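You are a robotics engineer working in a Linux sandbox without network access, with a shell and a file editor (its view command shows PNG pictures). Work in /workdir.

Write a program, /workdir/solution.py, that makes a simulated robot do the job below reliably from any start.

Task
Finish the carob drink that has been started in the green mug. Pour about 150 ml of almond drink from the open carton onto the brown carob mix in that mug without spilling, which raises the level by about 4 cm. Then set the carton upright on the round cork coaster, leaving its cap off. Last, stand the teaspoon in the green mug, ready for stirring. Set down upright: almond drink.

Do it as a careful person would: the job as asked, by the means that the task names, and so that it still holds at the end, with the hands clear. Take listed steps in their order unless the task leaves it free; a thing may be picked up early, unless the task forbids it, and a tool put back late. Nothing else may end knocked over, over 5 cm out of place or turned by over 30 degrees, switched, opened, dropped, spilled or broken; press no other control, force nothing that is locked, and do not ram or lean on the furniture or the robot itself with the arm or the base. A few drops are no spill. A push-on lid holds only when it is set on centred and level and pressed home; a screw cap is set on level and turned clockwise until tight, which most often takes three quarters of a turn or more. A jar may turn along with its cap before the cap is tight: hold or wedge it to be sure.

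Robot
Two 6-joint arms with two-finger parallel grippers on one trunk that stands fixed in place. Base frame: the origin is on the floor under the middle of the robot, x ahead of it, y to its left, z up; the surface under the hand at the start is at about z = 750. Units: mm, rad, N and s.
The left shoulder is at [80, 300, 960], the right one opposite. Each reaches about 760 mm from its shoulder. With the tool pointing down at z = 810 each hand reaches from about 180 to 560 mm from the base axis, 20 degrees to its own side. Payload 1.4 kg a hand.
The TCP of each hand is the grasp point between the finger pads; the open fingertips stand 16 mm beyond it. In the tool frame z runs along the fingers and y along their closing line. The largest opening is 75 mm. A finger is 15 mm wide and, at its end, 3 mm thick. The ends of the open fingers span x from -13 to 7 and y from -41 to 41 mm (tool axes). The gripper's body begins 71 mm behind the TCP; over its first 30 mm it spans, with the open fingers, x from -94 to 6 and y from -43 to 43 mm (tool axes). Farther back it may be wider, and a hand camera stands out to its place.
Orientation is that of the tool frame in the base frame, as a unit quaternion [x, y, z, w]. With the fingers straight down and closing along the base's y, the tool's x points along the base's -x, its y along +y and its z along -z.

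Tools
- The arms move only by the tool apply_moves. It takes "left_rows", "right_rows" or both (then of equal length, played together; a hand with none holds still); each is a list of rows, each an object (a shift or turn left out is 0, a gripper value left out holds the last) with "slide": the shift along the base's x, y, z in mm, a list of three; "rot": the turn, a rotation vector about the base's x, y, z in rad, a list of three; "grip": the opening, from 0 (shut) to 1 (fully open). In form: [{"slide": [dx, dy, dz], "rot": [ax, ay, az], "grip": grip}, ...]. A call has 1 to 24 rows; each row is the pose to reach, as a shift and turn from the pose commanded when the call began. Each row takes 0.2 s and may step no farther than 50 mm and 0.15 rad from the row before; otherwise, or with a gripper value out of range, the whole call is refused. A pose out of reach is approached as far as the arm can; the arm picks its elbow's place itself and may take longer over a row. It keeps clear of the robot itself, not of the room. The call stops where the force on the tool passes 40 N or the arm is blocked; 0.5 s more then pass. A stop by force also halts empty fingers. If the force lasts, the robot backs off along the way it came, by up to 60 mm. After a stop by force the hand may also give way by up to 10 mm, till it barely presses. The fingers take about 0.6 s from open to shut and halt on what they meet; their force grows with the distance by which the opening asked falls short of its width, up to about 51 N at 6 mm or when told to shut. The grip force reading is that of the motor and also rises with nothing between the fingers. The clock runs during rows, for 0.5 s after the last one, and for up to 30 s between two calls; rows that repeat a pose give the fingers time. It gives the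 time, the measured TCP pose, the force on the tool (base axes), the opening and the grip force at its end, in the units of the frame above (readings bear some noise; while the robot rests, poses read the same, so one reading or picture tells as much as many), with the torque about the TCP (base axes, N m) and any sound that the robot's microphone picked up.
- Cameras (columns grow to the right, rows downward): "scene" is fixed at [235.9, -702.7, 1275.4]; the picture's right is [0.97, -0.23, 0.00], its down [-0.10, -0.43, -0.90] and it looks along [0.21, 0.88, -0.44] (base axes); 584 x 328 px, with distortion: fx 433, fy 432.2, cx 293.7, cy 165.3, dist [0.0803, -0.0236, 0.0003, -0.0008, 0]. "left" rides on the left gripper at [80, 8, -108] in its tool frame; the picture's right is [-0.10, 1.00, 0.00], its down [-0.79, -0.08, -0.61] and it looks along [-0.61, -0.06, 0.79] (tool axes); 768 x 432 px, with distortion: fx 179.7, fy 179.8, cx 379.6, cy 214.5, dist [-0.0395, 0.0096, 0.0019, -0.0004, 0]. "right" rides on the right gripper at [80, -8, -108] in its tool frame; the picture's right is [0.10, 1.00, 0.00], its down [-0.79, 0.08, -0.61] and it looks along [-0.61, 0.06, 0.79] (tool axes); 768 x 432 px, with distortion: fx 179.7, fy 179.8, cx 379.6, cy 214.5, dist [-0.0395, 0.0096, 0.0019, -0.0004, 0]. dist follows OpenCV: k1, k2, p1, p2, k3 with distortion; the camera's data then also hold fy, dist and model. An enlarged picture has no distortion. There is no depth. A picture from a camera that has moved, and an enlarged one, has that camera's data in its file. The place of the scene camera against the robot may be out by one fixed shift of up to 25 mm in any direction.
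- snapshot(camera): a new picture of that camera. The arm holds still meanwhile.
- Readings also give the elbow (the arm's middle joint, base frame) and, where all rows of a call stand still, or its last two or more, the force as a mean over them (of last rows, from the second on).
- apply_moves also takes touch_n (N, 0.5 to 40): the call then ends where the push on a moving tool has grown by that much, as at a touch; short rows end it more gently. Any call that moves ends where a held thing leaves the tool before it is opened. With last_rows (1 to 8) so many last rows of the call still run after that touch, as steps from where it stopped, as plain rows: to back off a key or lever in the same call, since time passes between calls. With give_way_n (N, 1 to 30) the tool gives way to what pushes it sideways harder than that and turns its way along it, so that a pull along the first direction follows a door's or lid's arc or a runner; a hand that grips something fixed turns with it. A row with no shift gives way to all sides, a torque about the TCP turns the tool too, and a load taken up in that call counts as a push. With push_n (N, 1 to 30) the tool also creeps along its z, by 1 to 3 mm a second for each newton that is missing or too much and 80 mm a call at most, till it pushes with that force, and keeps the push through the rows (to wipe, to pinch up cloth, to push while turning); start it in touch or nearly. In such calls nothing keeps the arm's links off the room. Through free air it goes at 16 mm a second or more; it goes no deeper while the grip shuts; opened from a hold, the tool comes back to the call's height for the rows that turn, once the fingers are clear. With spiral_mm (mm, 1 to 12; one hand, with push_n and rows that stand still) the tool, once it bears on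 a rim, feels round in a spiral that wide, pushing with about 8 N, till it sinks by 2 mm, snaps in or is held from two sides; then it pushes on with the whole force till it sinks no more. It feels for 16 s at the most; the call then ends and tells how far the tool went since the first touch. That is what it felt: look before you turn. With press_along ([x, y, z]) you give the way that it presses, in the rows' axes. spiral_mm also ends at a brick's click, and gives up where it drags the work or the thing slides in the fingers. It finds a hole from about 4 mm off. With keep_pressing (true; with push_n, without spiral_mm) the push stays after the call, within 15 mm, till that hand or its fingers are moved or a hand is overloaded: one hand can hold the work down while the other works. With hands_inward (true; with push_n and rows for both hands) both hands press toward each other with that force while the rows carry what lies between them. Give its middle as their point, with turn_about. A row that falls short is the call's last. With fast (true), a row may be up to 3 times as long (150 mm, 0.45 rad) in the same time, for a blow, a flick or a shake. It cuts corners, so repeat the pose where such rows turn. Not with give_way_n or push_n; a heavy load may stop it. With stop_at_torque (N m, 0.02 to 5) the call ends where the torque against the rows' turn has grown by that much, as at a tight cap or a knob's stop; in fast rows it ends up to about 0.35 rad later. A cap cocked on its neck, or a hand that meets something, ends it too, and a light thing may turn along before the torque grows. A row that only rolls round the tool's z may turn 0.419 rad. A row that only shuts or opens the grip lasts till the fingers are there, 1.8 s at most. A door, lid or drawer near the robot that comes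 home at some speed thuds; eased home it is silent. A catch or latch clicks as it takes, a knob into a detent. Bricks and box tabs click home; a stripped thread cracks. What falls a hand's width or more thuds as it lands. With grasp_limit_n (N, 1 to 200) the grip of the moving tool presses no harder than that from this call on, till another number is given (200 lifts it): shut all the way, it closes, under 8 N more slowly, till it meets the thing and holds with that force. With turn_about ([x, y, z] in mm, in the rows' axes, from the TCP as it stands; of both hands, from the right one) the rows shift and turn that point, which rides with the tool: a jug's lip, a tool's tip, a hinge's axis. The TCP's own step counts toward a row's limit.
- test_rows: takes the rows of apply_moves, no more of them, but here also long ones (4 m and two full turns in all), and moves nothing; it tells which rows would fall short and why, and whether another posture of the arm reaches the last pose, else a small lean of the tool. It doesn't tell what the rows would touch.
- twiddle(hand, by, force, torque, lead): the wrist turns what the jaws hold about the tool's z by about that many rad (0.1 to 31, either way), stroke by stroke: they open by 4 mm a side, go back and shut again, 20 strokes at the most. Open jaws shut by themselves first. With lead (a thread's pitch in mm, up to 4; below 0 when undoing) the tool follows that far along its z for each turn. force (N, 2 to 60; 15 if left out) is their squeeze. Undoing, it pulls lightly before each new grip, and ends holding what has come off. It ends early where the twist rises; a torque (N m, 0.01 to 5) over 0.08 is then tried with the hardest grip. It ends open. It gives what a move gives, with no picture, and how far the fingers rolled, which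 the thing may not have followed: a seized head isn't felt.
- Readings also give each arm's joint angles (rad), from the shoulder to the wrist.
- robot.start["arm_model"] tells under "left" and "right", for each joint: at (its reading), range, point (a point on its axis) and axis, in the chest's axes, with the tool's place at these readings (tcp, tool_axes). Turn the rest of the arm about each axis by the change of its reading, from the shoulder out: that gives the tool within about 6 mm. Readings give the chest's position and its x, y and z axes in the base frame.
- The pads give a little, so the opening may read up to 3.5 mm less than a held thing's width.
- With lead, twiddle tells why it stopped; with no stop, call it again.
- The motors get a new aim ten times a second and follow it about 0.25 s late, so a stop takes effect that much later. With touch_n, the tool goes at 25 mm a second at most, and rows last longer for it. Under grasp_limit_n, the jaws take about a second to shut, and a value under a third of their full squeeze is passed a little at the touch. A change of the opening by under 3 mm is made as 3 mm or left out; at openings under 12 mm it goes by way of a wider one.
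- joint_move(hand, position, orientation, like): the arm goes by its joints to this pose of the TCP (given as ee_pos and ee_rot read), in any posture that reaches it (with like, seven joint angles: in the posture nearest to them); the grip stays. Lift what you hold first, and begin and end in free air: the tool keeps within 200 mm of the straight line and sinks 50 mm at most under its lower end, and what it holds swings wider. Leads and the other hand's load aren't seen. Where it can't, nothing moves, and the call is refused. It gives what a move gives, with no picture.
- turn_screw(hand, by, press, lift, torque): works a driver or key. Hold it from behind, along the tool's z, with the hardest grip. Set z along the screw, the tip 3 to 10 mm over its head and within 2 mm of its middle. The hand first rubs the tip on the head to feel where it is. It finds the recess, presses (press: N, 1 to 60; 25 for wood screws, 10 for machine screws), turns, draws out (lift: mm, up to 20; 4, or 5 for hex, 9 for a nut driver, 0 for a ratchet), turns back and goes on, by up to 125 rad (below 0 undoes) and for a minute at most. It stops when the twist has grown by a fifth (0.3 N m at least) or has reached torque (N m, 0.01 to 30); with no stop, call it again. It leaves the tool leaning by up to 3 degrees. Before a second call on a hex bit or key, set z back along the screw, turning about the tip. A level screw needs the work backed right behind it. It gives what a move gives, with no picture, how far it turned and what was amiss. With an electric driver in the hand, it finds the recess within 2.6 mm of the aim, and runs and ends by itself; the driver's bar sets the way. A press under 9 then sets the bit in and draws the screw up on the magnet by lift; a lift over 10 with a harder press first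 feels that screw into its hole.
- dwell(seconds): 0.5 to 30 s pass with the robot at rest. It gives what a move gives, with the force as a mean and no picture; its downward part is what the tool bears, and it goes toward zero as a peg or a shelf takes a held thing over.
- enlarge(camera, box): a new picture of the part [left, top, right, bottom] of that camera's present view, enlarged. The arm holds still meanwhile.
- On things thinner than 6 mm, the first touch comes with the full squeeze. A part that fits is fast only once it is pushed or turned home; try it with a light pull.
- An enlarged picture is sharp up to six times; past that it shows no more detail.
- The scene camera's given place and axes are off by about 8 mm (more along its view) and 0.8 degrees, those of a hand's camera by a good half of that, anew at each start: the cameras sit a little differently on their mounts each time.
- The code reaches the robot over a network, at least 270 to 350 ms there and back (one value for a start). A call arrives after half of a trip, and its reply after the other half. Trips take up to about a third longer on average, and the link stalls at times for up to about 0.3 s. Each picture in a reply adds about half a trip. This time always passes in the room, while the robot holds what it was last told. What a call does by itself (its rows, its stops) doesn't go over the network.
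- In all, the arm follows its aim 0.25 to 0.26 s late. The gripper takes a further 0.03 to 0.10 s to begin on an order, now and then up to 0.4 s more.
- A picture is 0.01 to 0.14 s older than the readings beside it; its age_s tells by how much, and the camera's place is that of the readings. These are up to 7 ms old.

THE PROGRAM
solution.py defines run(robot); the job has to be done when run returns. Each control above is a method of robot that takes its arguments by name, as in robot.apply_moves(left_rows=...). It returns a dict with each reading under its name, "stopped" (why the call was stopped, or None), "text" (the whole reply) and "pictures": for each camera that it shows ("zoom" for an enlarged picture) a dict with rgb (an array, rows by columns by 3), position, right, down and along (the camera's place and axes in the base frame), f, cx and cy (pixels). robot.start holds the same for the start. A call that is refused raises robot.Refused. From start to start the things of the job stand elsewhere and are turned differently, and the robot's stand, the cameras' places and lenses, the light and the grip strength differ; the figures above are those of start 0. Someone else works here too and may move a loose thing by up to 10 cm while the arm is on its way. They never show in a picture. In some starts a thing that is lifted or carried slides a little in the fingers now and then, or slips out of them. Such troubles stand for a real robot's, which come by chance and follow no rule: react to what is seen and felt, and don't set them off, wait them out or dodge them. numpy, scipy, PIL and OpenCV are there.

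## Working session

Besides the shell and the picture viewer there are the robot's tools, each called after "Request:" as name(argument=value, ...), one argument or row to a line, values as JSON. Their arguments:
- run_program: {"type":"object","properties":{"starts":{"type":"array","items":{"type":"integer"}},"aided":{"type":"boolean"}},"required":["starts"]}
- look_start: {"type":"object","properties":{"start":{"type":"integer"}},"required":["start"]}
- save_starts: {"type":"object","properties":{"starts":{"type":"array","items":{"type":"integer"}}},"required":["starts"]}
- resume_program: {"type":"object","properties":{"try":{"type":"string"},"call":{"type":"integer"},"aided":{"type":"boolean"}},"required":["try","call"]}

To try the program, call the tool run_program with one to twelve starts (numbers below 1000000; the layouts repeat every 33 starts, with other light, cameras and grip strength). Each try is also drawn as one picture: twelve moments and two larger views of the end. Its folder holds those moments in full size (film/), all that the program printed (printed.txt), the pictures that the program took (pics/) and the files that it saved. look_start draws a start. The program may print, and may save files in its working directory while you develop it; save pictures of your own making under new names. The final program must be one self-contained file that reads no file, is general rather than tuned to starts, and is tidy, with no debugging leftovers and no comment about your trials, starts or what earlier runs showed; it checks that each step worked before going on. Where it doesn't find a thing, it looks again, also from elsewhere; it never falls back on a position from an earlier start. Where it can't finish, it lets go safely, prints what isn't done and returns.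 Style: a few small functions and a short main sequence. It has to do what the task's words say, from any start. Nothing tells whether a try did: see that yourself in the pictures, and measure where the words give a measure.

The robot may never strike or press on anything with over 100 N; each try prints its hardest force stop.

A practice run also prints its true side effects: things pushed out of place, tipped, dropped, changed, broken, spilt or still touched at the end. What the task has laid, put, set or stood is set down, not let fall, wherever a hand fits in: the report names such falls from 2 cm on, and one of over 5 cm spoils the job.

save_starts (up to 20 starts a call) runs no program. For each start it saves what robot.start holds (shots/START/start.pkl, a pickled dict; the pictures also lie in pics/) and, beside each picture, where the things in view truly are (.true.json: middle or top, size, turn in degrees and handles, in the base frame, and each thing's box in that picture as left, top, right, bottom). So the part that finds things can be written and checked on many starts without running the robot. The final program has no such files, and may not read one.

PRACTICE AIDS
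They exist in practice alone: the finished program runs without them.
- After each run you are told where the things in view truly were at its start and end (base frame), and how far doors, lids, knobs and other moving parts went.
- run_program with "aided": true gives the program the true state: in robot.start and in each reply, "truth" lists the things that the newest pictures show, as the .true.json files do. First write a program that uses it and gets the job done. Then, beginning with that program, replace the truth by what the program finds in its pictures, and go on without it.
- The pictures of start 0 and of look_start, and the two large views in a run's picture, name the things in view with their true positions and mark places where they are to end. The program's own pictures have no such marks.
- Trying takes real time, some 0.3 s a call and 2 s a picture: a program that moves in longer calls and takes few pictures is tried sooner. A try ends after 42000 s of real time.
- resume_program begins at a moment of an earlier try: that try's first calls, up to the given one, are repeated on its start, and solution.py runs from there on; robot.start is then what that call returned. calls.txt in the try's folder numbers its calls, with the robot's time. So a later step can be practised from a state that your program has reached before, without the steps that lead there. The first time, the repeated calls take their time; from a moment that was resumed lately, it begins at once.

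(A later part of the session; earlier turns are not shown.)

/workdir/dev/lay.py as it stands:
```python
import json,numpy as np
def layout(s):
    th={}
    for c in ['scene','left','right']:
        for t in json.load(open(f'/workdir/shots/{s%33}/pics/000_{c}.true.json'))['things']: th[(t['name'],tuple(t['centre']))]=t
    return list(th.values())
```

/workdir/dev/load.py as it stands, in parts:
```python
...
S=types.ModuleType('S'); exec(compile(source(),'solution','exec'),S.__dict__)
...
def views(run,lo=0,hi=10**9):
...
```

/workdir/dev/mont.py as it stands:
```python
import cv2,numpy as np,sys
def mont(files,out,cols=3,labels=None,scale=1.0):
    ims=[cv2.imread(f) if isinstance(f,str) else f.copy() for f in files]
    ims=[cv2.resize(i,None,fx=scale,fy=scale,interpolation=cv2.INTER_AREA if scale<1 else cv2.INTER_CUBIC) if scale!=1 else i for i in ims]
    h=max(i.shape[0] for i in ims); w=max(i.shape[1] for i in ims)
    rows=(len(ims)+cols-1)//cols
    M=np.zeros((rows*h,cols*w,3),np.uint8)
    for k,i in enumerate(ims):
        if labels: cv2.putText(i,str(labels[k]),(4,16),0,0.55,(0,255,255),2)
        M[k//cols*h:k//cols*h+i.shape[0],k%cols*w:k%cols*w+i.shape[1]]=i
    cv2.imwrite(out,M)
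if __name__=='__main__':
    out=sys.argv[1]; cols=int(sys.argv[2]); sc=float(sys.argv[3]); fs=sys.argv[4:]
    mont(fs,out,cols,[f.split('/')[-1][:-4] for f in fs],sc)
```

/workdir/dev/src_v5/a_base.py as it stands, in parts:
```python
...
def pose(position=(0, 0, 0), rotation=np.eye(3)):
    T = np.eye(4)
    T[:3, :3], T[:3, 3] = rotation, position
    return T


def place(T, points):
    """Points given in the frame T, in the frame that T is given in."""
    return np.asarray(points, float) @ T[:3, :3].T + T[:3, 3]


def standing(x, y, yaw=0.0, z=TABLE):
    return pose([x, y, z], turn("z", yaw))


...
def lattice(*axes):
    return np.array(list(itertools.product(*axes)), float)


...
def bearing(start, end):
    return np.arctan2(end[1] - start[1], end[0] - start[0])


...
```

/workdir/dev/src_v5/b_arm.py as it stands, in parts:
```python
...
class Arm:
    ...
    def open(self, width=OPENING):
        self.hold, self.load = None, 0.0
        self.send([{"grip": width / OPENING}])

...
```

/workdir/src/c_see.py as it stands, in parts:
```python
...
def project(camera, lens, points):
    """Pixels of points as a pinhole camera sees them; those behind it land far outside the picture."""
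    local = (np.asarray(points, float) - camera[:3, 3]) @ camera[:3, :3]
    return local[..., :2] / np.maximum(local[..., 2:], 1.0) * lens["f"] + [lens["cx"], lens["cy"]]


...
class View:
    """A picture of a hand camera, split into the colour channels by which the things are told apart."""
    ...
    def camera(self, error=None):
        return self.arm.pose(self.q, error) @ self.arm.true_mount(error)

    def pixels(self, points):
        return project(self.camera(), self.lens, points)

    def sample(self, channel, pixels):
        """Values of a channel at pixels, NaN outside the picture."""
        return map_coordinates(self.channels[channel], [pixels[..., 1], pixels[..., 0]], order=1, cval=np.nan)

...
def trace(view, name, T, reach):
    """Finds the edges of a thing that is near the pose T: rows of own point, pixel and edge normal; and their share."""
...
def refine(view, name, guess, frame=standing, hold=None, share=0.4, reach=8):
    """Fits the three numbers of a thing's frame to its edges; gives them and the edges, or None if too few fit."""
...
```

```bash
cd /workdir; cat src/b_arm.py src/f_main.py; cat dev/pours.py dev/pics.py dev/load.py
```

```text
# ---------------------------------------------------------------- arms

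class Arm:
    """One arm with its camera. It takes and gives true poses: the readings corrected by the errors in `error`."""

    def __init__(self, robot, name):
        self.robot, self.name, self.side = robot, name, SIDE[name]
        self.shoulder = np.array([60.0, 300.0 * self.side])
        self.readings = dict(robot.start)
        self.error = np.zeros(len(ERROR_SPREAD))
        self.home = self.joints()
        self.lens = robot.start["pictures"][name]
        self.mount = np.linalg.inv(self.read_pose()) @ picture_pose(self.lens)
        self.white = self.tips = None
        self.hold = None  # the TCP's pose in the frame of the thing that it holds
        self.taken_at, self.held_width = None, 0.0
        self.load, self.load_point = 0.0, np.zeros(3)

    def read(self, key):
        return np.array(self.readings[f"{self.name}_{key}"], float)

    def read_pose(self):
        return pose(self.read("ee_pos"), Rotation.from_quat(self.read("ee_rot")).as_matrix())

    def joints(self):
        j, mirror = self.read("joint angles"), -self.side
        return np.array([mirror * j[0], j[1], j[3], j[4], mirror * (j[5] - np.pi / 2), mirror * j[6]])

    def shift(self, error):
        """Shift of the whole arm; the joint offsets are taken to leave the TCP in place at the home posture."""
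        return error[6:9] + forward(self.side, self.home)[:3, 3] - forward(self.side, self.home + error[:6])[:3, 3]

    def pose(self, q=None, error=None):
        error = self.error if error is None else error
        return pose(self.shift(error)) @ forward(self.side, (self.joints() if q is None else q) + error[:6])

    def held_pose(self):
        return self.pose() @ np.linalg.inv(self.hold)

    def true_mount(self, error=None):
        error = self.error if error is None else error
        return self.mount @ pose(error[9:12], matrix(error[12:15]))

    def body(self, q=None):
        q = self.joints() if q is None else q
        return body(self.side, q + self.error[:6]) + np.r_[self.shift(self.error), 0]

    def bulk(self, q=None):
        """Balls that cover the arm together with the carton, if it holds that."""
        if self.hold is None or self.name != "left":
            return self.body(q)
        carton = place(self.pose(q) @ np.linalg.inv(self.hold), CARTON_BALLS[:, :3])
        return np.vstack([self.body(q), np.c_[carton, CARTON_BALLS[:, 3]]])

    def solve(self, T):
        """The joint readings at which the tool truly is at T, or None."""
        q = inverse(self.side, pose(-self.shift(self.error)) @ T)
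        return None if q is None else q - self.error[:6]

    def margin(self, T, load=0.0):
        """How far the joints stay from their limits at T under a load; below zero where T is out of reach."""
        q = self.solve(T)
        if q is None:
            return -1.0
        both = np.array([q, self.aim(q, load)])
        return min((both - JOINT_MIN).min(), (JOINT_MAX - both).min(), both[:, 2].min() - STRAIGHTEST)

    def levers(self, q):
        """How fast each joint raises the load."""
        heights = [place(forward(self.side, q + nudge), self.load_point)[2] for nudge in np.eye(7, 6) * 1e-4]
        return (np.array(heights[:6]) - heights[6]) / 1e-4

    def aim(self, q, load, motion=0.0):
        """The posture to ask for so that the soft joints hold q under a load (N), or lift the load to it by a motion."""
        if not load:
            return q
        levers = self.levers(q)
        lifting = np.clip(motion * np.sign(levers) / 0.002, 0, 1)
        return q + load * SOFTNESS * levers * (1 + FRICTION * (2 * lifting - 1))

    def droop(self, T, load):
        """The angle by which the tool hangs away from its command when it bears a load at T."""
        q = self.solve(T)
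        return 0.0 if q is None else np.linalg.norm(rotvec(forward(self.side, self.aim(q, load))[:3, :3] @ T[:3, :3].T))

    def send(self, rows, **options):
        reply = self.robot.apply_moves(**{f"{self.name}_rows": rows}, **options)
        self.readings.update(reply)
        stopped = reply["stopped"] or ""
        if "now the measured one" in stopped:
            self.load = 0.0
        if self.hold is not None and ("left the tool" in stopped or self.read("grip_width") < self.held_width / 2):
            self.hold, self.load = None, 0.0
            raise Trouble(f"the {self.name} hand lost what it held")
        if stopped:
            raise Trouble(f"the {self.name} arm was stopped: {stopped}")

    def rows(self, way, loads):
        """The rows of a call that leads along a way of postures, of which the first is the present one.

        Under a load they wait for the arm and then ease off onto the joints' friction, which leaves the least droop.
        """
        aims = [self.aim(q, load, q - before) for before, q, load in zip(way[:1] + way, way, loads)]
        rest = self.aim(way[-1], loads[-1])
        aims = [forward(self.side, q) for q in aims + ([aims[-1], rest, rest] if loads[-1] else [rest])]
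        return [{"slide": (T - aims[0])[:3, 3].tolist(), "rot": rotvec(T[:3, :3] @ aims[0][:3, :3].T).tolist()}
                for A, B in zip(aims, aims[1:]) for T in between(A, B, 49, 0.148)]

    def play(self, postures, loads=()):
        """Runs through joint postures, a row for each; the last ones may have new loads."""
        way, first = [self.joints(), *postures], 0
        loads = [self.load] * (len(way) - len(loads)) + list(loads)
        while first < len(postures):
            last = min(first + 23, len(postures))
            while len(rows := self.rows(way[first:last + 1], loads[first:last + 1])) > 24:
                last -= 1
            first, self.load = last, loads[last]
            try:
                self.send(rows)
            except Trouble:
                self.weigh(way[last], loads[last])
                raise
        self.weigh(way[-1], loads[-1])

    def weigh(self, q, expected):
        """Corrects an expected load by how far the arm has come to rest below the posture q."""
        if expected and self.hold is not None:
            levers = self.levers(q)
            extra = levers @ (q - self.joints()) / (levers @ (self.aim(q, 1.0) - q))
            self.load = np.clip(self.load + extra, 0.1, 1.3 * HEAVIEST)

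    def line(self, *path, step=35.0, angle=0.11):
        """The postures on straight lines through the poses of a path."""
        path = (self.pose(),) + path
        postures = [self.solve(T) for A, B in zip(path, path[1:]) for T in between(A, B, step, angle)]
        if any(q is None for q in postures):
            raise Trouble(f"a pose is out of the {self.name} arm's reach")
        return postures

    def move(self, *path, **pace):
        self.play(self.line(*path, **pace))

    def swing(self, *route):
        """Moves by the joints through the postures of a route."""
        postures = [self.joints()]
        for q in route:
            poses = [forward(self.side, p) for p in np.linspace(postures[-1], q, 21)]
            rows = max(len(between(A, B, 2.0, 0.006)) for A, B in zip(poses, poses[1:]))
            postures += list(np.linspace(postures[-1], q, rows + 1)[1:])
        self.play(postures[1:])

    def open(self, width=OPENING):
        self.hold, self.load = None, 0.0
        self.send([{"grip": width / OPENING}])

    def shut(self, frame, narrowest, widest, squeeze=200):
        """Shuts the fingers on a thing that rests at frame; tells by their opening whether they hold it."""
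        self.send([{"grip": 0.0}], grasp_limit_n=squeeze)
        self.held_width = float(self.read("grip_width"))
        if not narrowest < self.held_width < widest:
            return False
        self.hold = square(np.linalg.inv(frame) @ self.pose())
        self.taken_at = standing(*spot_of(self.held_pose()), frame[2, 3])
        return True

    def look(self, points=None, box=None):
        """An enlarged picture of the part of the camera's view that holds these points, taken once the arm is still."""
        size = np.array(self.lens["rgb"].shape[1::-1])
        if box is None:
            pixels = project(self.pose() @ self.true_mount(), self.lens, points)
            low, high = np.clip(pixels.min(0) - 10, 0, size - 40), np.clip(pixels.max(0) + 10, 40, size)
            box = [*low, *high]
        for _ in range(3):
            picture = self.robot.enlarge(camera=self.name, box=[int(edge) for edge in box])["pictures"]["zoom"]
            if np.linalg.norm(picture["position"] - (self.read_pose() @ self.mount)[:3, 3]) < 2.2:
                break
            self.readings.update(self.robot.dwell(seconds=0.5))
        return View(self, picture, box)


def square(hold):
    """A hold as the fingers leave it once shut: the thing's y axis lies along their closing line, through the TCP."""
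    squaring, _ = Rotation.align_vectors([0, 1, 0], hold[:3, 1] * np.sign(hold[1, 1]))
    return pose(hold[:3, 3] * [1, 0, 1], squaring.as_matrix() @ hold[:3, :3])


# ---------------------------------------------------------------- the job

def put_carton_back(scene):
    """Sets the held carton down where it is, or where it was taken if it would come to stand on the coaster's edge."""
    arm = scene.left
    correct_hold(scene)
    frame = standing(*spot_of(arm.held_pose()))
    if apart(frame[:2, 3], scene.spots.get("coaster", (0, 0))) < 105:
        frame = arm.taken_at
        lift_carton(scene)
        carry(scene, above(frame, CARRY_HEIGHT))
    set_down(scene, frame)


def let_go(scene):
    """Puts down what the hands hold, opens them and takes them out of the way."""
    left, right = scene.arms
    if left.hold is not None:
        put_carton_back(scene)
    scene.spots.setdefault("carton", np.r_[left.pose()[:2, 3], 0])
    if left.pose()[2, 3] < TABLE + CARTON[2] + 25:
        leave_carton(scene)
    park(left, scene)
    if right.hold is None:
        right.open(SPOON_OPENING)
    right.move(above(right.pose(), max(TABLE + (120 if right.hold is None else 240) - right.pose()[2, 3], 0)), step=25)
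    if right.hold is not None:
        travel(right, scene, right.solve(over_spoon(right.taken_at @ right.hold)))
        lay_spoon(scene, right.taken_at)
    park(right, scene)


def succeeds(robot, scene, action):
    try:
        action(scene)
    except (Trouble, robot.Refused) as trouble:
        print(f"{action.__name__}: {trouble}")
        return False
    return True


def attempt(robot, scene, step, tries=6):
    """Does a step, starting it afresh with empty hands after a trouble; tells whether it got done."""
    for _ in range(tries):
        if succeeds(robot, scene, step):
            return True
        if not any(succeeds(robot, scene, let_go) for _ in range(3)):
            break
    return False


STEPS = {"finding the things": survey, "pouring the almond drink": pour_drink,
         "setting the carton on the coaster": set_carton_on_coaster, "standing the spoon in the mug": stand_spoon}


def run(robot):
    scene = Scene(robot)
    for done, step in enumerate(STEPS.values()):
        if not attempt(robot, scene, step):
            print("Not done:", ", ".join(list(STEPS)[done:]))
            return
    print(f"Done: the level has risen by {scene.level - scene.goal + RISE:.0f} mm, the carton is on the coaster "
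          "and the spoon stands in the mug.")
import glob,sys
for f in sorted(glob.glob(f'../runs/{sys.argv[1]}*/trace.txt')):
    w=None; o=[]; wet=False; prev=''
    for l in open(f):
        p=l.split()+['']*3
        if p[1]=='stream_width': w=float(p[2])
        elif p[1]=='drink_level':
            tilt=p[p.index('tilt')+1] if 'tilt' in p else ''; s=f'{p[0][1:-1]}:{tilt}° w{w} L{p[2]}'
            if w is None:
                if wet: o.append(f'=> {p[2]} ||')
                wet=False
            elif w>0 or wet or p[2]=='None':
                if not wet: o.append(prev)
                wet=True; o.append(s)
            prev=s; w=None
    print(f.split('/')[2][-3:],' '.join(o))
import sys,glob,pickle; sys.path.insert(0,'/workdir/dev')
from mont import mont
run=glob.glob(f'/workdir/runs/{sys.argv[1]}*')[0]; log=pickle.load(open(run+'/log.pkl','rb')); base=pickle.load(open(run+'/states.pkl','rb'))[2]
F={i:r['pictures']['zoom']['rgb'][...,::-1] for i,(n,kw,r) in enumerate(log,base) if n=='enlarge'}
sel=[]
for part in sys.argv[2].split(','):
    a,*b=part.split('-'); sel+=[i for i in F if int(a)<=i<=int(b[0] if b else a)]
crop=eval(sys.argv[5]) if len(sys.argv)>5 else (0,0,768,435)
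mont([F[i][crop[1]:crop[3],crop[0]:crop[2]].copy() for i in sel],'/workdir/dev/m.png',int(sys.argv[3]) if len(sys.argv)>3 else 3,sel,float(sys.argv[4]) if len(sys.argv)>4 else 0.6)
import glob,pickle,sys,types,numpy as np
sys.path.insert(0,'/workdir/dev')
def source(extra=''): return ''.join(open(f).read() for f in sorted(glob.glob('/workdir/src/[a-y]_*.py')))+extra
S=types.ModuleType('S'); exec(compile(source(),'solution','exec'),S.__dict__)
from lay import layout
def truth_spots(truth):
    d={t['name']:t for t in truth}; o={}
    if 'mug' in d:
        t=d['mug']; a=np.radians(t['yaw']); o['mug']=np.array([t['centre'][0]-18.5*np.cos(a),t['centre'][1]-18.5*np.sin(a),0])
    if 'coaster' in d: o['coaster']=np.array(d['coaster']['centre'][:2]+[0.])
    if 'almond drink carton' in d: t=d['almond drink carton']; o['carton']=np.array(t['centre'][:2]+[np.radians(t['yaw'])])
    if 'teaspoon' in d: t=d['teaspoon']; o['spoon']=np.array(t['centre'][:2]+[np.radians(t['yaw'])])
    return o
def old_views(run):
    s=int(run.split('start')[1]); log=pickle.load(open(run+'/log.pkl','rb'))
    st=pickle.load(open(f'/workdir/shots/{s%33}/start.pkl','rb')); rb=types.SimpleNamespace(start=st)
    arms={h:S.Arm(rb,h) for h in S.SIDE}; V=[]; tr={}
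    for e in log:
        a=arms[e['cam']]; a.readings.update(e['r']); v=S.View(a,e['pic']); v.tag=e['tag']; V.append(v)
        for t in e['truth'] or []: tr[t['name']]=t
    return arms,V,truth_spots(tr.values())
def arms_from(state,start):
    st=pickle.load(open(state,'rb')); arms={}
    for n in S.SIDE:
        a=S.Arm.__new__(S.Arm); a.name,a.side,a.readings,a.tips,a.load,a.load_point=n,S.SIDE[n],dict(start),None,0,np.zeros(3); a.__dict__.update(st['arms'][n]); arms[n]=a
    return arms,st['stands']
def replay(run,state):
    log=pickle.load(open(run+'/log.pkl','rb')); arms,stands=arms_from(state,log[0][2]); V={}; clock=0
    for i,(n,kw,r) in enumerate(log):
        clock=r.get('clock',clock)
        for a in arms.values(): a.readings.update({k:v for k,v in r.items() if k!='pictures'})
        if n=='enlarge' and kw['camera'] in arms:
            v=V[i]=S.View(arms[kw['camera']],r['pictures']['zoom']); v.clock=clock; v.truth=r.get('truth'); v.joints={h:a.joints() for h,a in arms.items()}
    return arms,stands,V
def plot(series,path='/workdir/dev/m.png',size=(500,1200)):
    import cv2
    im=np.full(size+(3,),255,np.uint8); X=np.concatenate([s[0] for s in series]); Y=np.concatenate([s[1] for s in series]); x0,x1,y0,y1=X.min(),X.max(),np.nanmin(Y),np.nanmax(Y)
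    f=lambda x,y:np.c_[40+(x-x0)/(x1-x0)*(size[1]-60),size[0]-25-(y-y0)/(y1-y0)*(size[0]-40)].astype(np.int32)
    for x in np.linspace(x0,x1,11): p=f(np.array([x]),np.array([y0]))[0]; cv2.line(im,(p[0],0),tuple(p),(220,220,220)); cv2.putText(im,f'{x:.3g}',(p[0]-10,size[0]-8),0,0.4,(0,0,0))
    for y in np.linspace(y0,y1,6): p=f(np.array([x0]),np.array([y]))[0]; cv2.line(im,(size[1],p[1]),tuple(p),(220,220,220)); cv2.putText(im,f'{y:.3g}',(0,p[1]),0,0.4,(0,0,0))
    for k,(x,y) in enumerate(series):
        c=cv2.applyColorMap(np.uint8([[255*k/max(len(series)-1,1)]]),cv2.COLORMAP_JET)[0,0]*0.8; ok=~np.isnan(y); cv2.polylines(im,[f(x[ok],y[ok])],False,c.tolist(),1,cv2.LINE_AA)
    if path: cv2.imwrite(path,im)
    return im
def world(s):
    st=pickle.load(open(f'/workdir/shots/{s%33}/start.pkl','rb')); rb=types.SimpleNamespace(start=st,Refused=Exception)
    sc=S.Scene(rb); sc.spots=truth_spots(layout(s))
    return sc
def views(run,lo=0,hi=10**9):
    import glob
    run=glob.glob(f'/workdir/runs/{run}*')[0]; log=pickle.load(open(run+'/log.pkl','rb')); states,marks,base=pickle.load(open(run+'/states.pkl','rb'))
    st=pickle.loads(states[max(states)]) if states else marks[max(marks)]; read=dict(log[0][2]); V={}; P={}; truth={}
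    for i,(n,kw,r) in enumerate(log,base):
        read.update({k:v for k,v in r.items() if k!='pictures'})
        for t in r.get('truth') or []: truth[t['name']]=t
        if not lo<=i<=hi or i not in marks: continue
        arms={}
        for h in S.SIDE:
            a=S.Arm.__new__(S.Arm); a.__dict__.update(st['arms'][h]); a.readings=dict(read); a.__dict__.update({k:v for k,v in marks[i]['arms'][h].items() if v is not None or k!='white'}); arms[h]=a
        P[i]=types.SimpleNamespace(name=n,kw=kw,r=r,arms=arms,spots=marks[i]['spots'],truth=dict(truth),true=truth_spots(truth.values()))
        if n=='enlarge' and kw['camera'] in arms: V[i]=S.View(arms[kw['camera']],r['pictures']['zoom']); V[i].p=P[i]
    return V,P
```

```bash
cd /workdir/dev; python3 pours.py 045
```

```text
231 62:77.4° w0.0 L24.9 64:82.3° w2.5 L28.3 66:84.7° w3.5 LNone 67:84.7° w3.0 L36.0 69:86.2° w3.75 LNone 70:86.2° w3.0 LNone 71:86.2° w3.0 LNone 72:86.2° w3.5 LNone => 48.5 || 100:83.5° w0.0 L50.6 102:86.6° w3.0 L53.9 103:86.6° w2.25 L54.3 105:87.4° w3.25 L59.8 => 60.7 ||
232 88:82.1° w0.0 L24.8 90:86.8° w3.0 L33.4 92:88.1° w3.75 LNone 93:88.1° w3.5 LNone 94:88.1° w3.0 LNone 95:88.1° w0.0 LNone 97:90.1° w3.75 LNone => 54.8 || 129:88.9° w0.0 L56.1 131:91.0° w3.25 L59.5 => 60.6 ||
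233 62:77.5° w0.0 L24.0 64:82.0° w3.75 L27.5 65:82.0° w2.625 L30.3 67:84.7° w3.0 L40.8 69:85.6° w3.75 L50.7 70:85.6° w3.75 L53.9 71:85.6° w3.5 L57.2 72:85.6° w3.25 L57.2 75:85.6° w2.25 L63.0 => 63.7 ||
234 75:77.4° w0.0 L24.8 77:82.6° w3.25 L33.3 79:82.8° w3.0 L40.0 83:84.6° w3.25 LNone 84:84.6° w0.0 LNone 86:86.7° w4.0 LNone => 58.1 ||
235 62:77.5° w0.0 L27.8 64:82.5° w4.25 LNone 65:82.5° w4.25 LNone 66:82.5° w3.75 LNone 67:82.5° w3.5 LNone 68:82.5° w3.75 LNone 69:82.5° w3.5 LNone => 44.4 || 95:81.1° w0.0 L46.3 97:83.4° w3.5 L49.9 98:83.4° w4.125 L51.2 99:83.4° w0.0 L52.6 101:86.5° w4.25 L63.0 => 66.1 ||
236 64:81.9° w0.0 L25.9 66:87.0° w2.0 L30.2 68:90.1° w4.25 LNone 69:90.1° w4.25 LNone 70:90.1° w3.75 LNone 71:90.1° w3.25 LNone 72:90.1° w3.125 LNone 73:90.1° w3.0 LNone => 52.0 || 103:87.8° w0.0 L54.0 105:89.8° w2.625 L55.6 106:89.8° w0.0 L57.0 108:92.4° w3.0 L63.7 => 66.3 ||
237 64:82.4° w0.0 L27.3 66:86.5° w0.0 LNone 68:91.5° w0.0 LNone 70:93.3° w0.0 LNone => 75.4 ||
238 63:77.7° w0.0 L25.5 65:82.0° w3.5 L27.5 66:82.0° w3.0 L30.5 68:83.9° w4.0 L39.9 69:83.9° w2.75 L41.5 71:85.5° w3.75 L50.3 72:85.5° w3.5 L53.9 73:85.5° w3.5 L55.9 74:85.5° w3.0 L57.4 75:85.5° w3.125 L59.6 => 61.0 ||
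240 64:82.0° w0.0 L24.5 66:86.7° w4.5 L29.5 67:86.7° w4.75 L32.0 68:86.7° w3.75 L32.5 69:86.7° w3.0 L36.2 71:88.1° w4.0 L43.6 72:88.1° w4.125 L45.9 73:88.1° w4.25 L47.9 74:88.1° w3.75 L48.8 75:88.1° w3.25 L49.7 77:88.9° w3.25 L56.1 78:88.9° w3.0 L56.8 79:88.9° w3.0 L59.2 => 59.8 ||
242 77:77.8° w0.0 L23.9 79:82.2° w2.5 L29.3 81:84.6° w4.0 LNone 82:84.6° w3.75 LNone 83:84.6° w3.5 LNone 84:84.6° w3.25 LNone 85:84.6° w3.0 LNone 86:84.6° w3.0 LNone => 44.0 || 116:85.4° w0.0 L44.9 118:88.7° w3.0 L47.9 120:89.6° w3.75 L54.6 121:89.6° w3.25 L56.3 122:89.6° w1.75 L57.6 124:91.0° w3.0 L63.4 => 65.7 ||
243 62:77.4° w0.0 L25.2 64:82.4° w3.75 L28.8 65:82.4° w4.0 L32.8 66:82.4° w3.75 L35.5 67:82.4° w3.5 L38.5 68:82.4° w3.5 L41.1 69:82.4° w3.0 L40.8 71:83.3° w3.25 L46.9 73:85.0° w3.25 L55.2 74:85.0° w3.25 L57.5 75:85.0° w0.0 L60.4 77:86.3° w3.75 L66.3 => 68.8 ||
244 65:82.3° w0.0 L24.5 67:87.1° w4.375 L33.7 68:87.1° w4.5 L39.2 69:87.1° w4.0 L39.6 70:87.1° w3.75 L43.3 71:87.1° w3.75 L44.0 72:87.1° w3.5 L48.1 73:87.1° w3.5 L48.7 74:87.1° w3.25 L51.1 75:87.1° w2.5 L52.5 77:86.9° w0.0 L57.3 79:89.6° w3.75 L64.3 => 68.0 ||
```

```bash
cd /workdir/dev; python3 pics.py 045_start237 "60-76" 3 0.62
```

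```text
(no output)
```

View /workdir/dev/m.png

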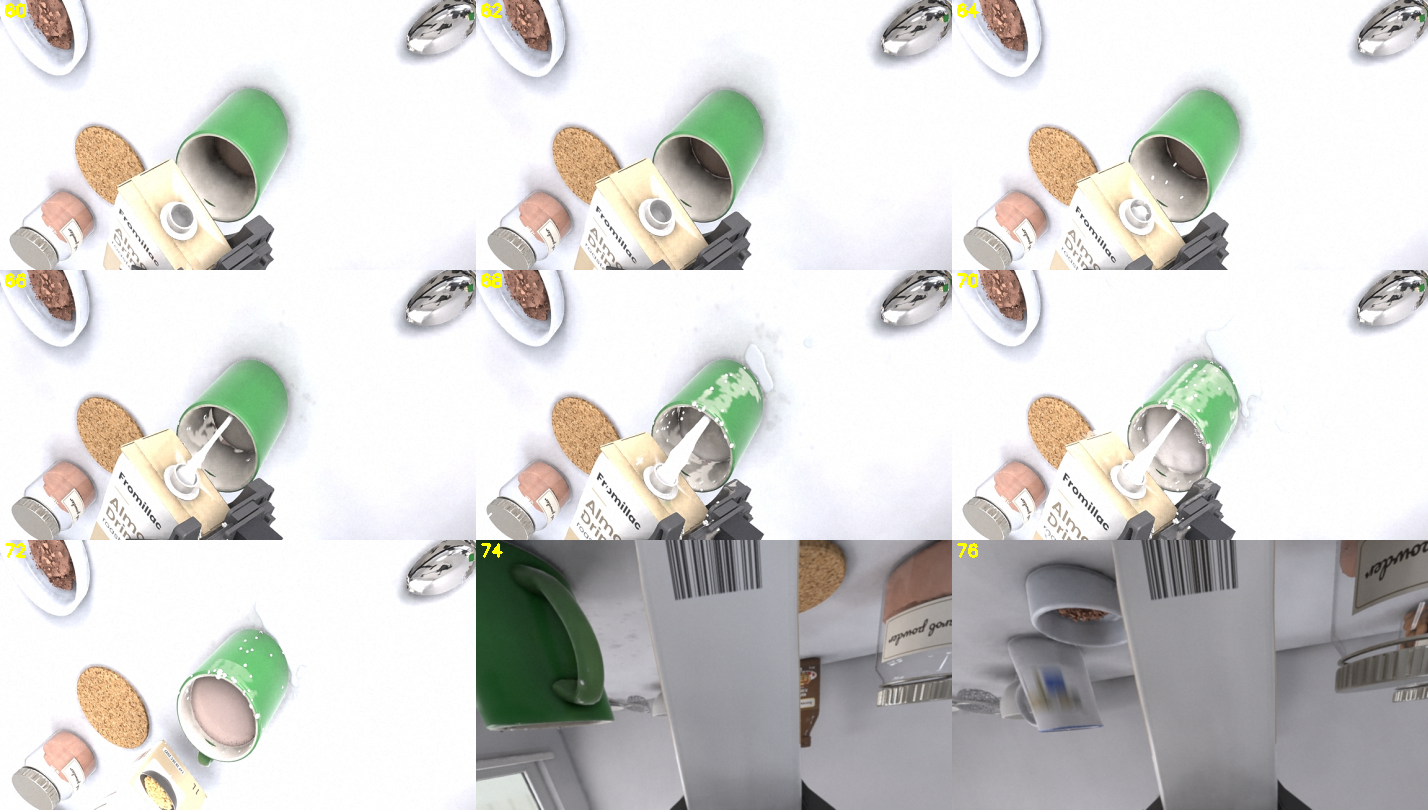

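```bash
cd /workdir/dev; python3 pics.py 045_start237 "64-72" 3 1.6 "(230,110,530,400)"; ls ../runs/045_start237*; cat ../runs/045_start237*/printed.txt; grep -n "pour_pose" -A22 ../src/d_plan.py | sed -n 1,80p
```

```text
calls.txt
film
film.png
log.pkl
pics
printed.txt
solution.py
states.pkl
trace.txt
[43] read_level True 24.6 goal 64.6
[72] read_level True 75.4 goal 64.6
Done: the level has risen by 51 mm, the carton is on the coaster and the spoon stands in the mug.
154:def pour_pose(mug, hold, heading, tilt):
155-    """The TCP when the carton is tilted so far: as low as may be, and from DRY_TILT on with the lip over the mug."""
156-    out = ring(np.array(-POUR_SIDE))
157-    R = turn("z", heading) @ matrix(np.cross(UP, out) * tilt)
158-    short = np.interp(tilt, [0, 25 * DEG, DRY_TILT], [150, 85, 10])
159-    lip = np.r_[mug[:2], 0] - short * turn("z", heading) @ out
160-    carton = pose(lip - R @ (out * SPOUT_RADIUS + SPOUT_TOP * UP), R)
161-    points = np.vstack([place(carton, CARTON_POINTS), place(carton @ hold, HAND_POINTS)])
162-    floor = np.interp(np.linalg.norm(points[:, :2] - mug[:2], axis=1), [50, 62, 88, 112],
163-                      [MUG_TOP + 12, MUG_TOP + 4, MUG_TOP, TABLE + CARRY_HEIGHT])
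164-    return above(carton @ hold, (floor - points[:, 2]).max())
165-
166-
167-def pour_headings(scene):
168-    """Headings of the held carton with which it can be tipped over the mug: (merit, heading)."""
169-    arm, mug = scene.left, scene.spots["mug"]
170-    for heading in np.arange(-120, 80, 5) * DEG:
171:        poses = [pour_pose(mug, arm.hold, heading, tilt) for tilt in np.linspace(LAST_TILT, 0, 7)]
172-        comfort = min(arm.margin(T, arm.load) for T in poses)
173-        if comfort > 0:
174-            droop = max(arm.droop(T, arm.load) for T in poses[:4]) - 0.8 * MOST_DROOP
175-            yield min(comfort, 0.2) - 2.5 * max(droop, 0) - 0.02 * abs(heading - bearing(arm.shoulder, mug)), heading
176-
177-
178-def coaster_frames(scene):
179-    """Poses in which the held carton can be set on the coaster: (merit, frame)."""
180-    arm, (x, y, _) = scene.left, scene.spots["coaster"]
181-    for change in np.arange(-90, 91, 10) * DEG:
182-        frame = standing(x, y, bearing(arm.shoulder, (x, y)) + change, COASTER_TOP)
183-        comfort = grip_ease(scene, frame, arm.hold, arm.load)
184-        if comfort > 0.02:
185-            droop = arm.droop(frame @ arm.hold, arm.load) - MOST_DROOP
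186-            yield min(comfort, 0.2) - 2 * max(droop, 0) - 0.05 * abs(change), frame
187-
188-
189-def spoon_grip(along, heading, pitch):
190-    """The TCP in the spoon's frame when the fingertips stand on the table on either side of the handle."""
191-    R = pointing(heading, pitch)
192-    lowest = min(([7, 0, 16], [-8, 0, 16]), key=lambda corner: (R @ corner)[2])
193-    return pose([along, 0, 0] - R @ lowest, R)
```

View /workdir/dev/m.png

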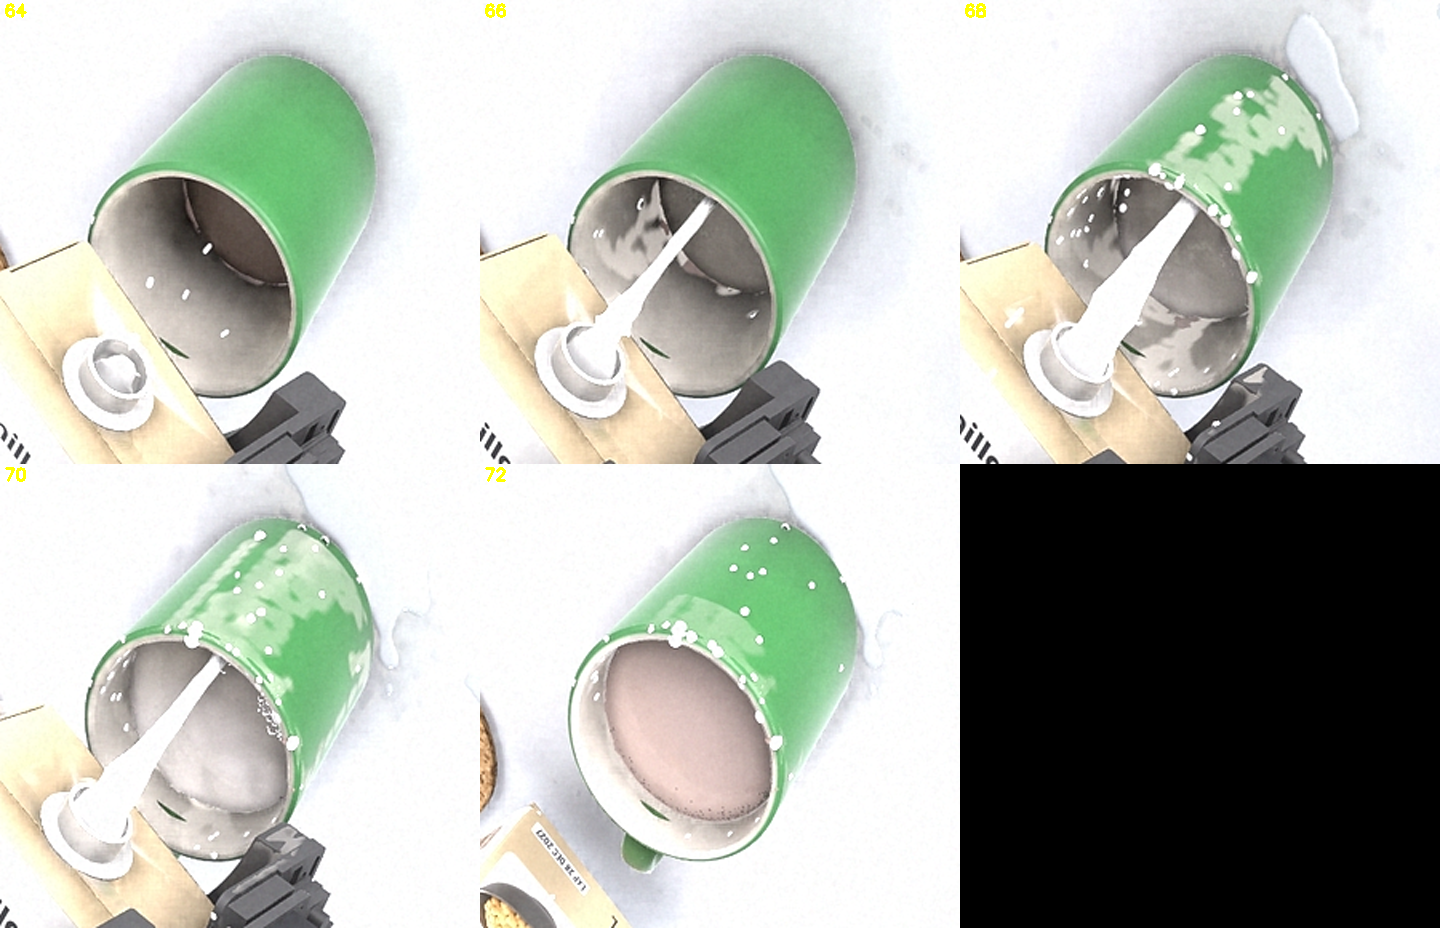

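```bash
cd /workdir/dev; cat > mkpour.py <<'EOF'
import glob,pickle,numpy as np,sys,os
from load import *
D=pickle.load(open('pour.pkl','rb')) if os.path.exists('pour.pkl') else {}
for f in sorted(glob.glob('../runs/*/trace.txt')):
    run=f.split('/')[2]
    if int(run[:3])<28 or run in D: continue
    L=[l.split()+['']*3 for l in open(f)]
    calls={}
    w=None
    for p in L:
        if p[1]=='stream_width': w=float(p[2])
        elif p[1]=='drink_level':
            calls[int(p[0][1:-1])]=(w,None if p[2]=='None' else float(p[2]),float(p[p.index('tilt')+1]) if 'tilt' in p else 0); w=None
    if not calls: D[run]=[]; continue
    try: V,P=views(run,min(calls),max(calls)+1)
    except Exception as e: print(run,'fail',e); D[run]=[]; continue
    o=[]
    for i,(w,l,t) in calls.items():
        if i not in V: print(run,i,'missing'); continue
        v=V[i]; mug=P[i].spots['mug']; s=S.refine(v,'mug',mug); mug=s[0] if s else mug
        o.append(dict(run=run,call=i,w=w,level=l,tilt=t,mug=mug,camera=v.camera(),lens=v.lens,white=v.arm.white,clock=P[i].r.get('clock'),left=P[i].arms['left'].pose(),hold=P[i].arms['left'].hold))
    D[run]=o; print(run,len(o))
pickle.dump(D,open('pour.pkl','wb'))
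EOF
python3 mkpour.py 2>&1 | tail -70 | tr '\n' ';'; ls -la pour.pkl
```

```text
031_start50 38;031_start57 25;031_start62 19;031_start67 24;039_start107 3;041_start107 1;042_start107 18;044_start140 32;044_start154 18;044_start175 26;044_start197 15;044_start213 17;044_start228 17;045_start231 30;045_start232 30;045_start233 17;045_start234 27;045_start235 29;045_start236 32;045_start237 13;045_start238 18;045_start240 22;045_start242 32;045_start243 20;045_start244 21;-rw-r--r-- 1 agent agent 545681745 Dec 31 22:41 pour.pkl
```

```bash
cd /workdir/dev; ls ../runs | tr '\n' ' '; cat > pd.py <<'EOF'
import pickle,types,numpy as np,cv2
from load import *
D=pickle.load(open('pour.pkl','rb'))
class V(S.View):
    def __init__(s,e):
        arm=types.SimpleNamespace(white=e['white'],joints=lambda:None)
        S.View.__init__(s,arm,e['lens']); s.cam=e['camera']
    def camera(s,error=None): return s.cam
E=[e for r in D.values() for e in r]
def patch(e,rng=34,cell=0.5):
    mug=e['mug']; mouth=S.standing(mug[0],mug[1],S.bearing(mug,e['camera'][:2,3]),S.MUG_TOP)
    a=np.arange(-rng,rng,cell); pts=S.place(mouth,S.lattice(a,a,[0])).reshape(len(a),len(a),3)
    px=S.project(e['camera'],e['lens'],pts).astype(np.float32)
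    return cv2.remap(e['lens']['rgb'][...,::-1],px[...,0],px[...,1],cv2.INTER_LINEAR)
def sheet(es,lab,cols=12,path='m.png',**k):
    ims=[]
    for e in es:
        p=patch(e,**k).copy()
        for j,t in enumerate(lab(e).split('|')): cv2.putText(p,t,(1,10+11*j),0,0.36,(0,0,255),1)
        ims.append(p)
    while len(ims)%cols: ims.append(ims[0]*0)
    cv2.imwrite(path,np.vstack([np.hstack(ims[i:i+cols]) for i in range(0,len(ims),cols)]))
EOF
cat > t_s1.py <<'EOF'
from pd import *
def prof(e):
    view=V(e); mug=e['mug']
    mouth = S.standing(mug[0], mug[1], S.bearing(mug, view.camera()[:2, 3]), S.MUG_TOP)
    points = S.place(mouth, S.lattice(np.arange(-15, 15, 0.5), np.arange(-26, 26, 0.25), [0])).reshape(60, -1, 3)
    light = np.exp(view.sample("light", view.pixels(points)))
    excess = light / cv2.morphologyEx(light, cv2.MORPH_OPEN, np.ones((1, 57))) - 1
    return np.percentile(cv2.dilate(excess, np.ones((1, 21))), 25, axis=0).max()
es=[e for e in E if e['w'] is not None]
for e in es: e['p']=prof(e)
print(len(es)); print(np.round(sorted(e['p'] for e in es),2))
sel=sorted([e for e in es if 0.13<e['p']<0.75],key=lambda e:e['p'])
sheet(sel[:70],lambda e:f"{e['run'][-3:]}:{e['call']}|{e['p']:.2f} w{e['w']}",10)
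EOF
python3 t_s1.py
```

```text
010_start27 011_start27 012_start27 013_start27 013_start4 014_start0 014_start11 014_start3 014_start4 015_start11 016_start11 016_start46 016_start50 016_start53 016_start57 016_start59 016_start62 016_start67 017_start57 018_start57 019_start67 020_start67 021_start67 022_start67 023_start67 024_start67 025_start67 026_start67 027_start4 027_start57 027_start59 027_start67 028_start57 029_start57 030_start57 031_start50 031_start57 031_start62 031_start67 032_start67 033_start100 033_start107 033_start115 033_start123 033_start129 034_start107 036_start107 037_start107 038_start107 039_start107 040_start107 041_start107 042_start107 043_start129 044_start140 044_start154 044_start175 044_start197 044_start213 044_start228 045_start231 045_start232 045_start233 045_start234 045_start235 045_start236 045_start237 045_start238 045_start240 045_start242 045_start243 045_start244 472
[0.02 0.02 0.02 0.02 0.03 0.03 0.03 0.03 0.03 0.03 0.03 0.03 0.03 0.03
 0.03 0.03 0.03 0.03 0.03 0.03 0.03 0.03 0.03 0.03 0.04 0.04 0.04 0.04
 0.04 0.04 0.04 0.04 0.04 0.04 0.04 0.04 0.04 0.04 0.04 0.04 0.04 0.04
 0.04 0.04 0.04 0.04 0.04 0.04 0.04 0.04 0.04 0.04 0.04 0.04 0.04 0.04
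 0.04 0.04 0.04 0.04 0.04 0.04 0.04 0.04 0.04 0.04 0.04 0.04 0.04 0.04
 0.04 0.04 0.05 0.05 0.05 0.05 0.05 0.05 0.05 0.05 0.05 0.05 0.05 0.05
 0.05 0.05 0.05 0.05 0.05 0.05 0.05 0.05 0.05 0.05 0.05 0.05 0.05 0.05
 0.05 0.05 0.05 0.05 0.05 0.05 0.05 0.05 0.05 0.05 0.05 0.05 0.05 0.05
 0.05 0.05 0.05 0.05 0.05 0.05 0.05 0.05 0.05 0.05 0.05 0.05 0.05 0.05
 0.05 0.05 0.05 0.05 0.05 0.05 0.05 0.05 0.06 0.06 0.06 0.06 0.06 0.06
 0.06 0.06 0.06 0.06 0.06 0.06 0.06 0.06 0.06 0.06 0.06 0.06 0.06 0.06
 0.06 0.06 0.06 0.06 0.06 0.06 0.06 0.06 0.06 0.06 0.06 0.06 0.06 0.06
 0.06 0.06 0.06 0.06 0.06 0.06 0.06 0.06 0.06 0.06 0.06 0.06 0.06 0.06
 0.06 0.06 0.07 0.07 0.07 0.07 0.07 0.07 0.07 0.07 0.07 0.07 0.07 0.07
 0.07 0.07 0.07 0.07 0.07 0.07 0.07 0.08 0.08 0.08 0.08 0.08 0.08 0.08
 0.08 0.08 0.08 0.08 0.08 0.08 0.08 0.09 0.09 0.09 0.09 0.1  0.1  0.1
 0.1  0.1  0.1  0.1  0.1  0.1  0.1  0.1  0.1  0.11 0.11 0.11 0.11 0.11
 0.11 0.11 0.11 0.12 0.12 0.12 0.13 0.13 0.14 0.15 0.15 0.15 0.15 0.16
 0.16 0.16 0.16 0.16 0.16 0.16 0.17 0.17 0.17 0.17 0.17 0.17 0.17 0.17
 0.18 0.18 0.18 0.18 0.19 0.19 0.19 0.2  0.2  0.2  0.2  0.21 0.21 0.21
 0.21 0.22 0.25 0.26 0.31 0.34 0.36 0.4  0.5  0.51 0.57 0.59 0.65 0.69
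 0.71 0.71 0.75 0.75 0.77 0.77 0.79 0.8  0.82 0.83 0.83 0.84 0.84 0.84
 0.85 0.85 0.85 0.86 0.86 0.87 0.87 0.87 0.87 0.87 0.89 0.89 0.89 0.9
 0.9  0.9  0.9  0.9  0.91 0.91 0.91 0.92 0.92 0.92 0.92 0.93 0.94 0.94
 0.94 0.95 0.95 0.95 0.95 0.95 0.96 0.96 0.96 0.96 0.96 0.96 0.97 0.97
 0.97 0.98 0.98 0.98 0.98 0.98 0.98 0.99 0.99 0.99 0.99 0.99 1.   1.
 1.   1.   1.   1.01 1.01 1.01 1.01 1.02 1.02 1.02 1.02 1.02 1.03 1.03
 1.03 1.03 1.03 1.03 1.04 1.04 1.04 1.04 1.04 1.05 1.05 1.05 1.05 1.05
 1.05 1.06 1.06 1.07 1.08 1.08 1.08 1.09 1.09 1.09 1.09 1.09 1.09 1.09
 1.1  1.1  1.1  1.1  1.1  1.11 1.11 1.11 1.11 1.11 1.12 1.12 1.12 1.12
 1.13 1.13 1.14 1.14 1.14 1.14 1.14 1.14 1.14 1.15 1.15 1.15 1.15 1.15
 1.16 1.17 1.17 1.18 1.18 1.18 1.18 1.19 1.19 1.19 1.2  1.21 1.22 1.22
 1.22 1.22 1.22 1.23 1.25 1.25 1.28 1.29 1.29 1.31 1.31 1.32 1.32 1.33
 1.37 1.41 1.41 1.45 1.47 1.49 1.62 1.63 1.64 1.71]
```

View /workdir/dev/m.png

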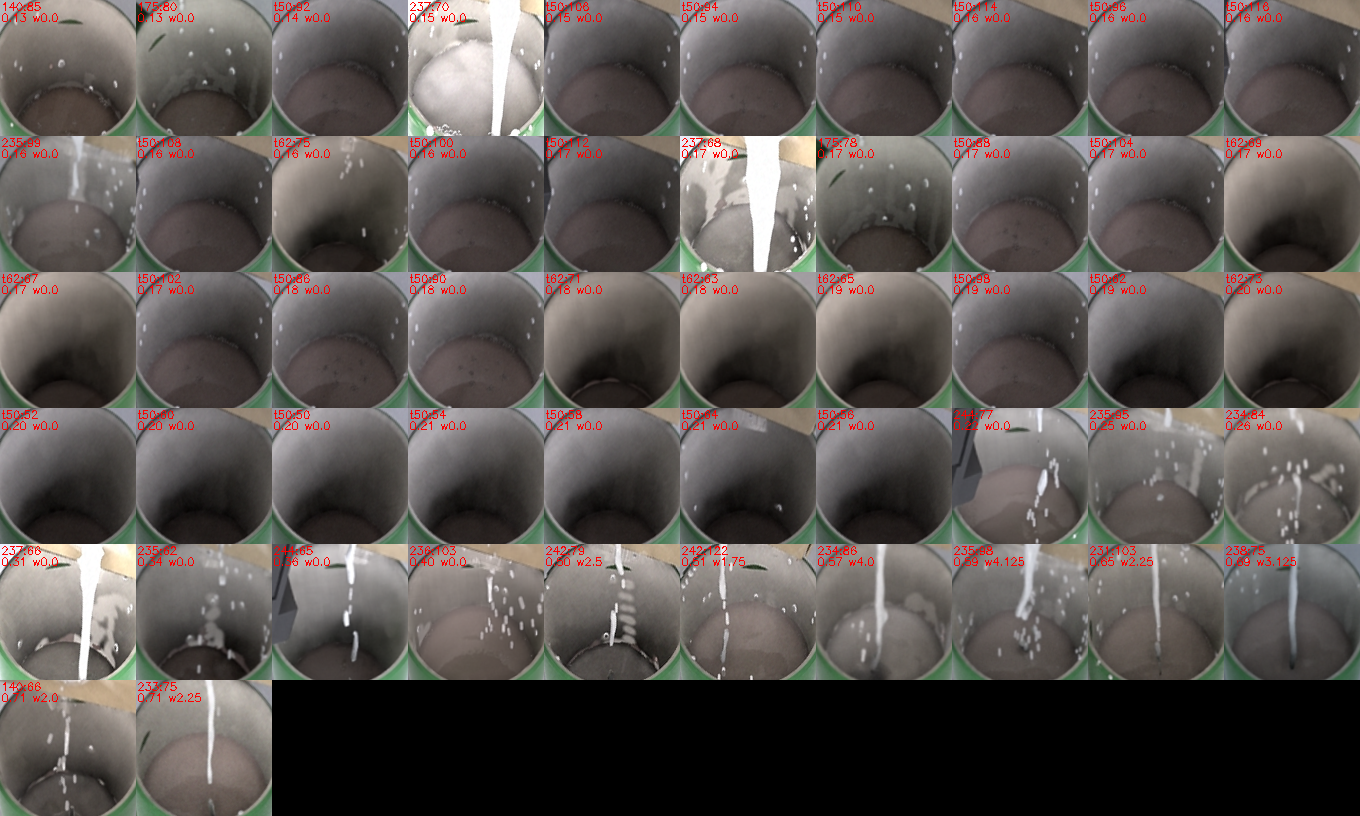

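```bash
cd /workdir/dev; cat > t_s2.py <<'EOF'
from pd import *
es=[e for e in E if e['level'] is None]
print(len(es))
sheet(es[:60],lambda e:f"{e['run'][-3:]}:{e['call']}|w{e['w']}",10,rng=36,cell=0.48)
EOF
python3 t_s2.py
```

```text
45
```

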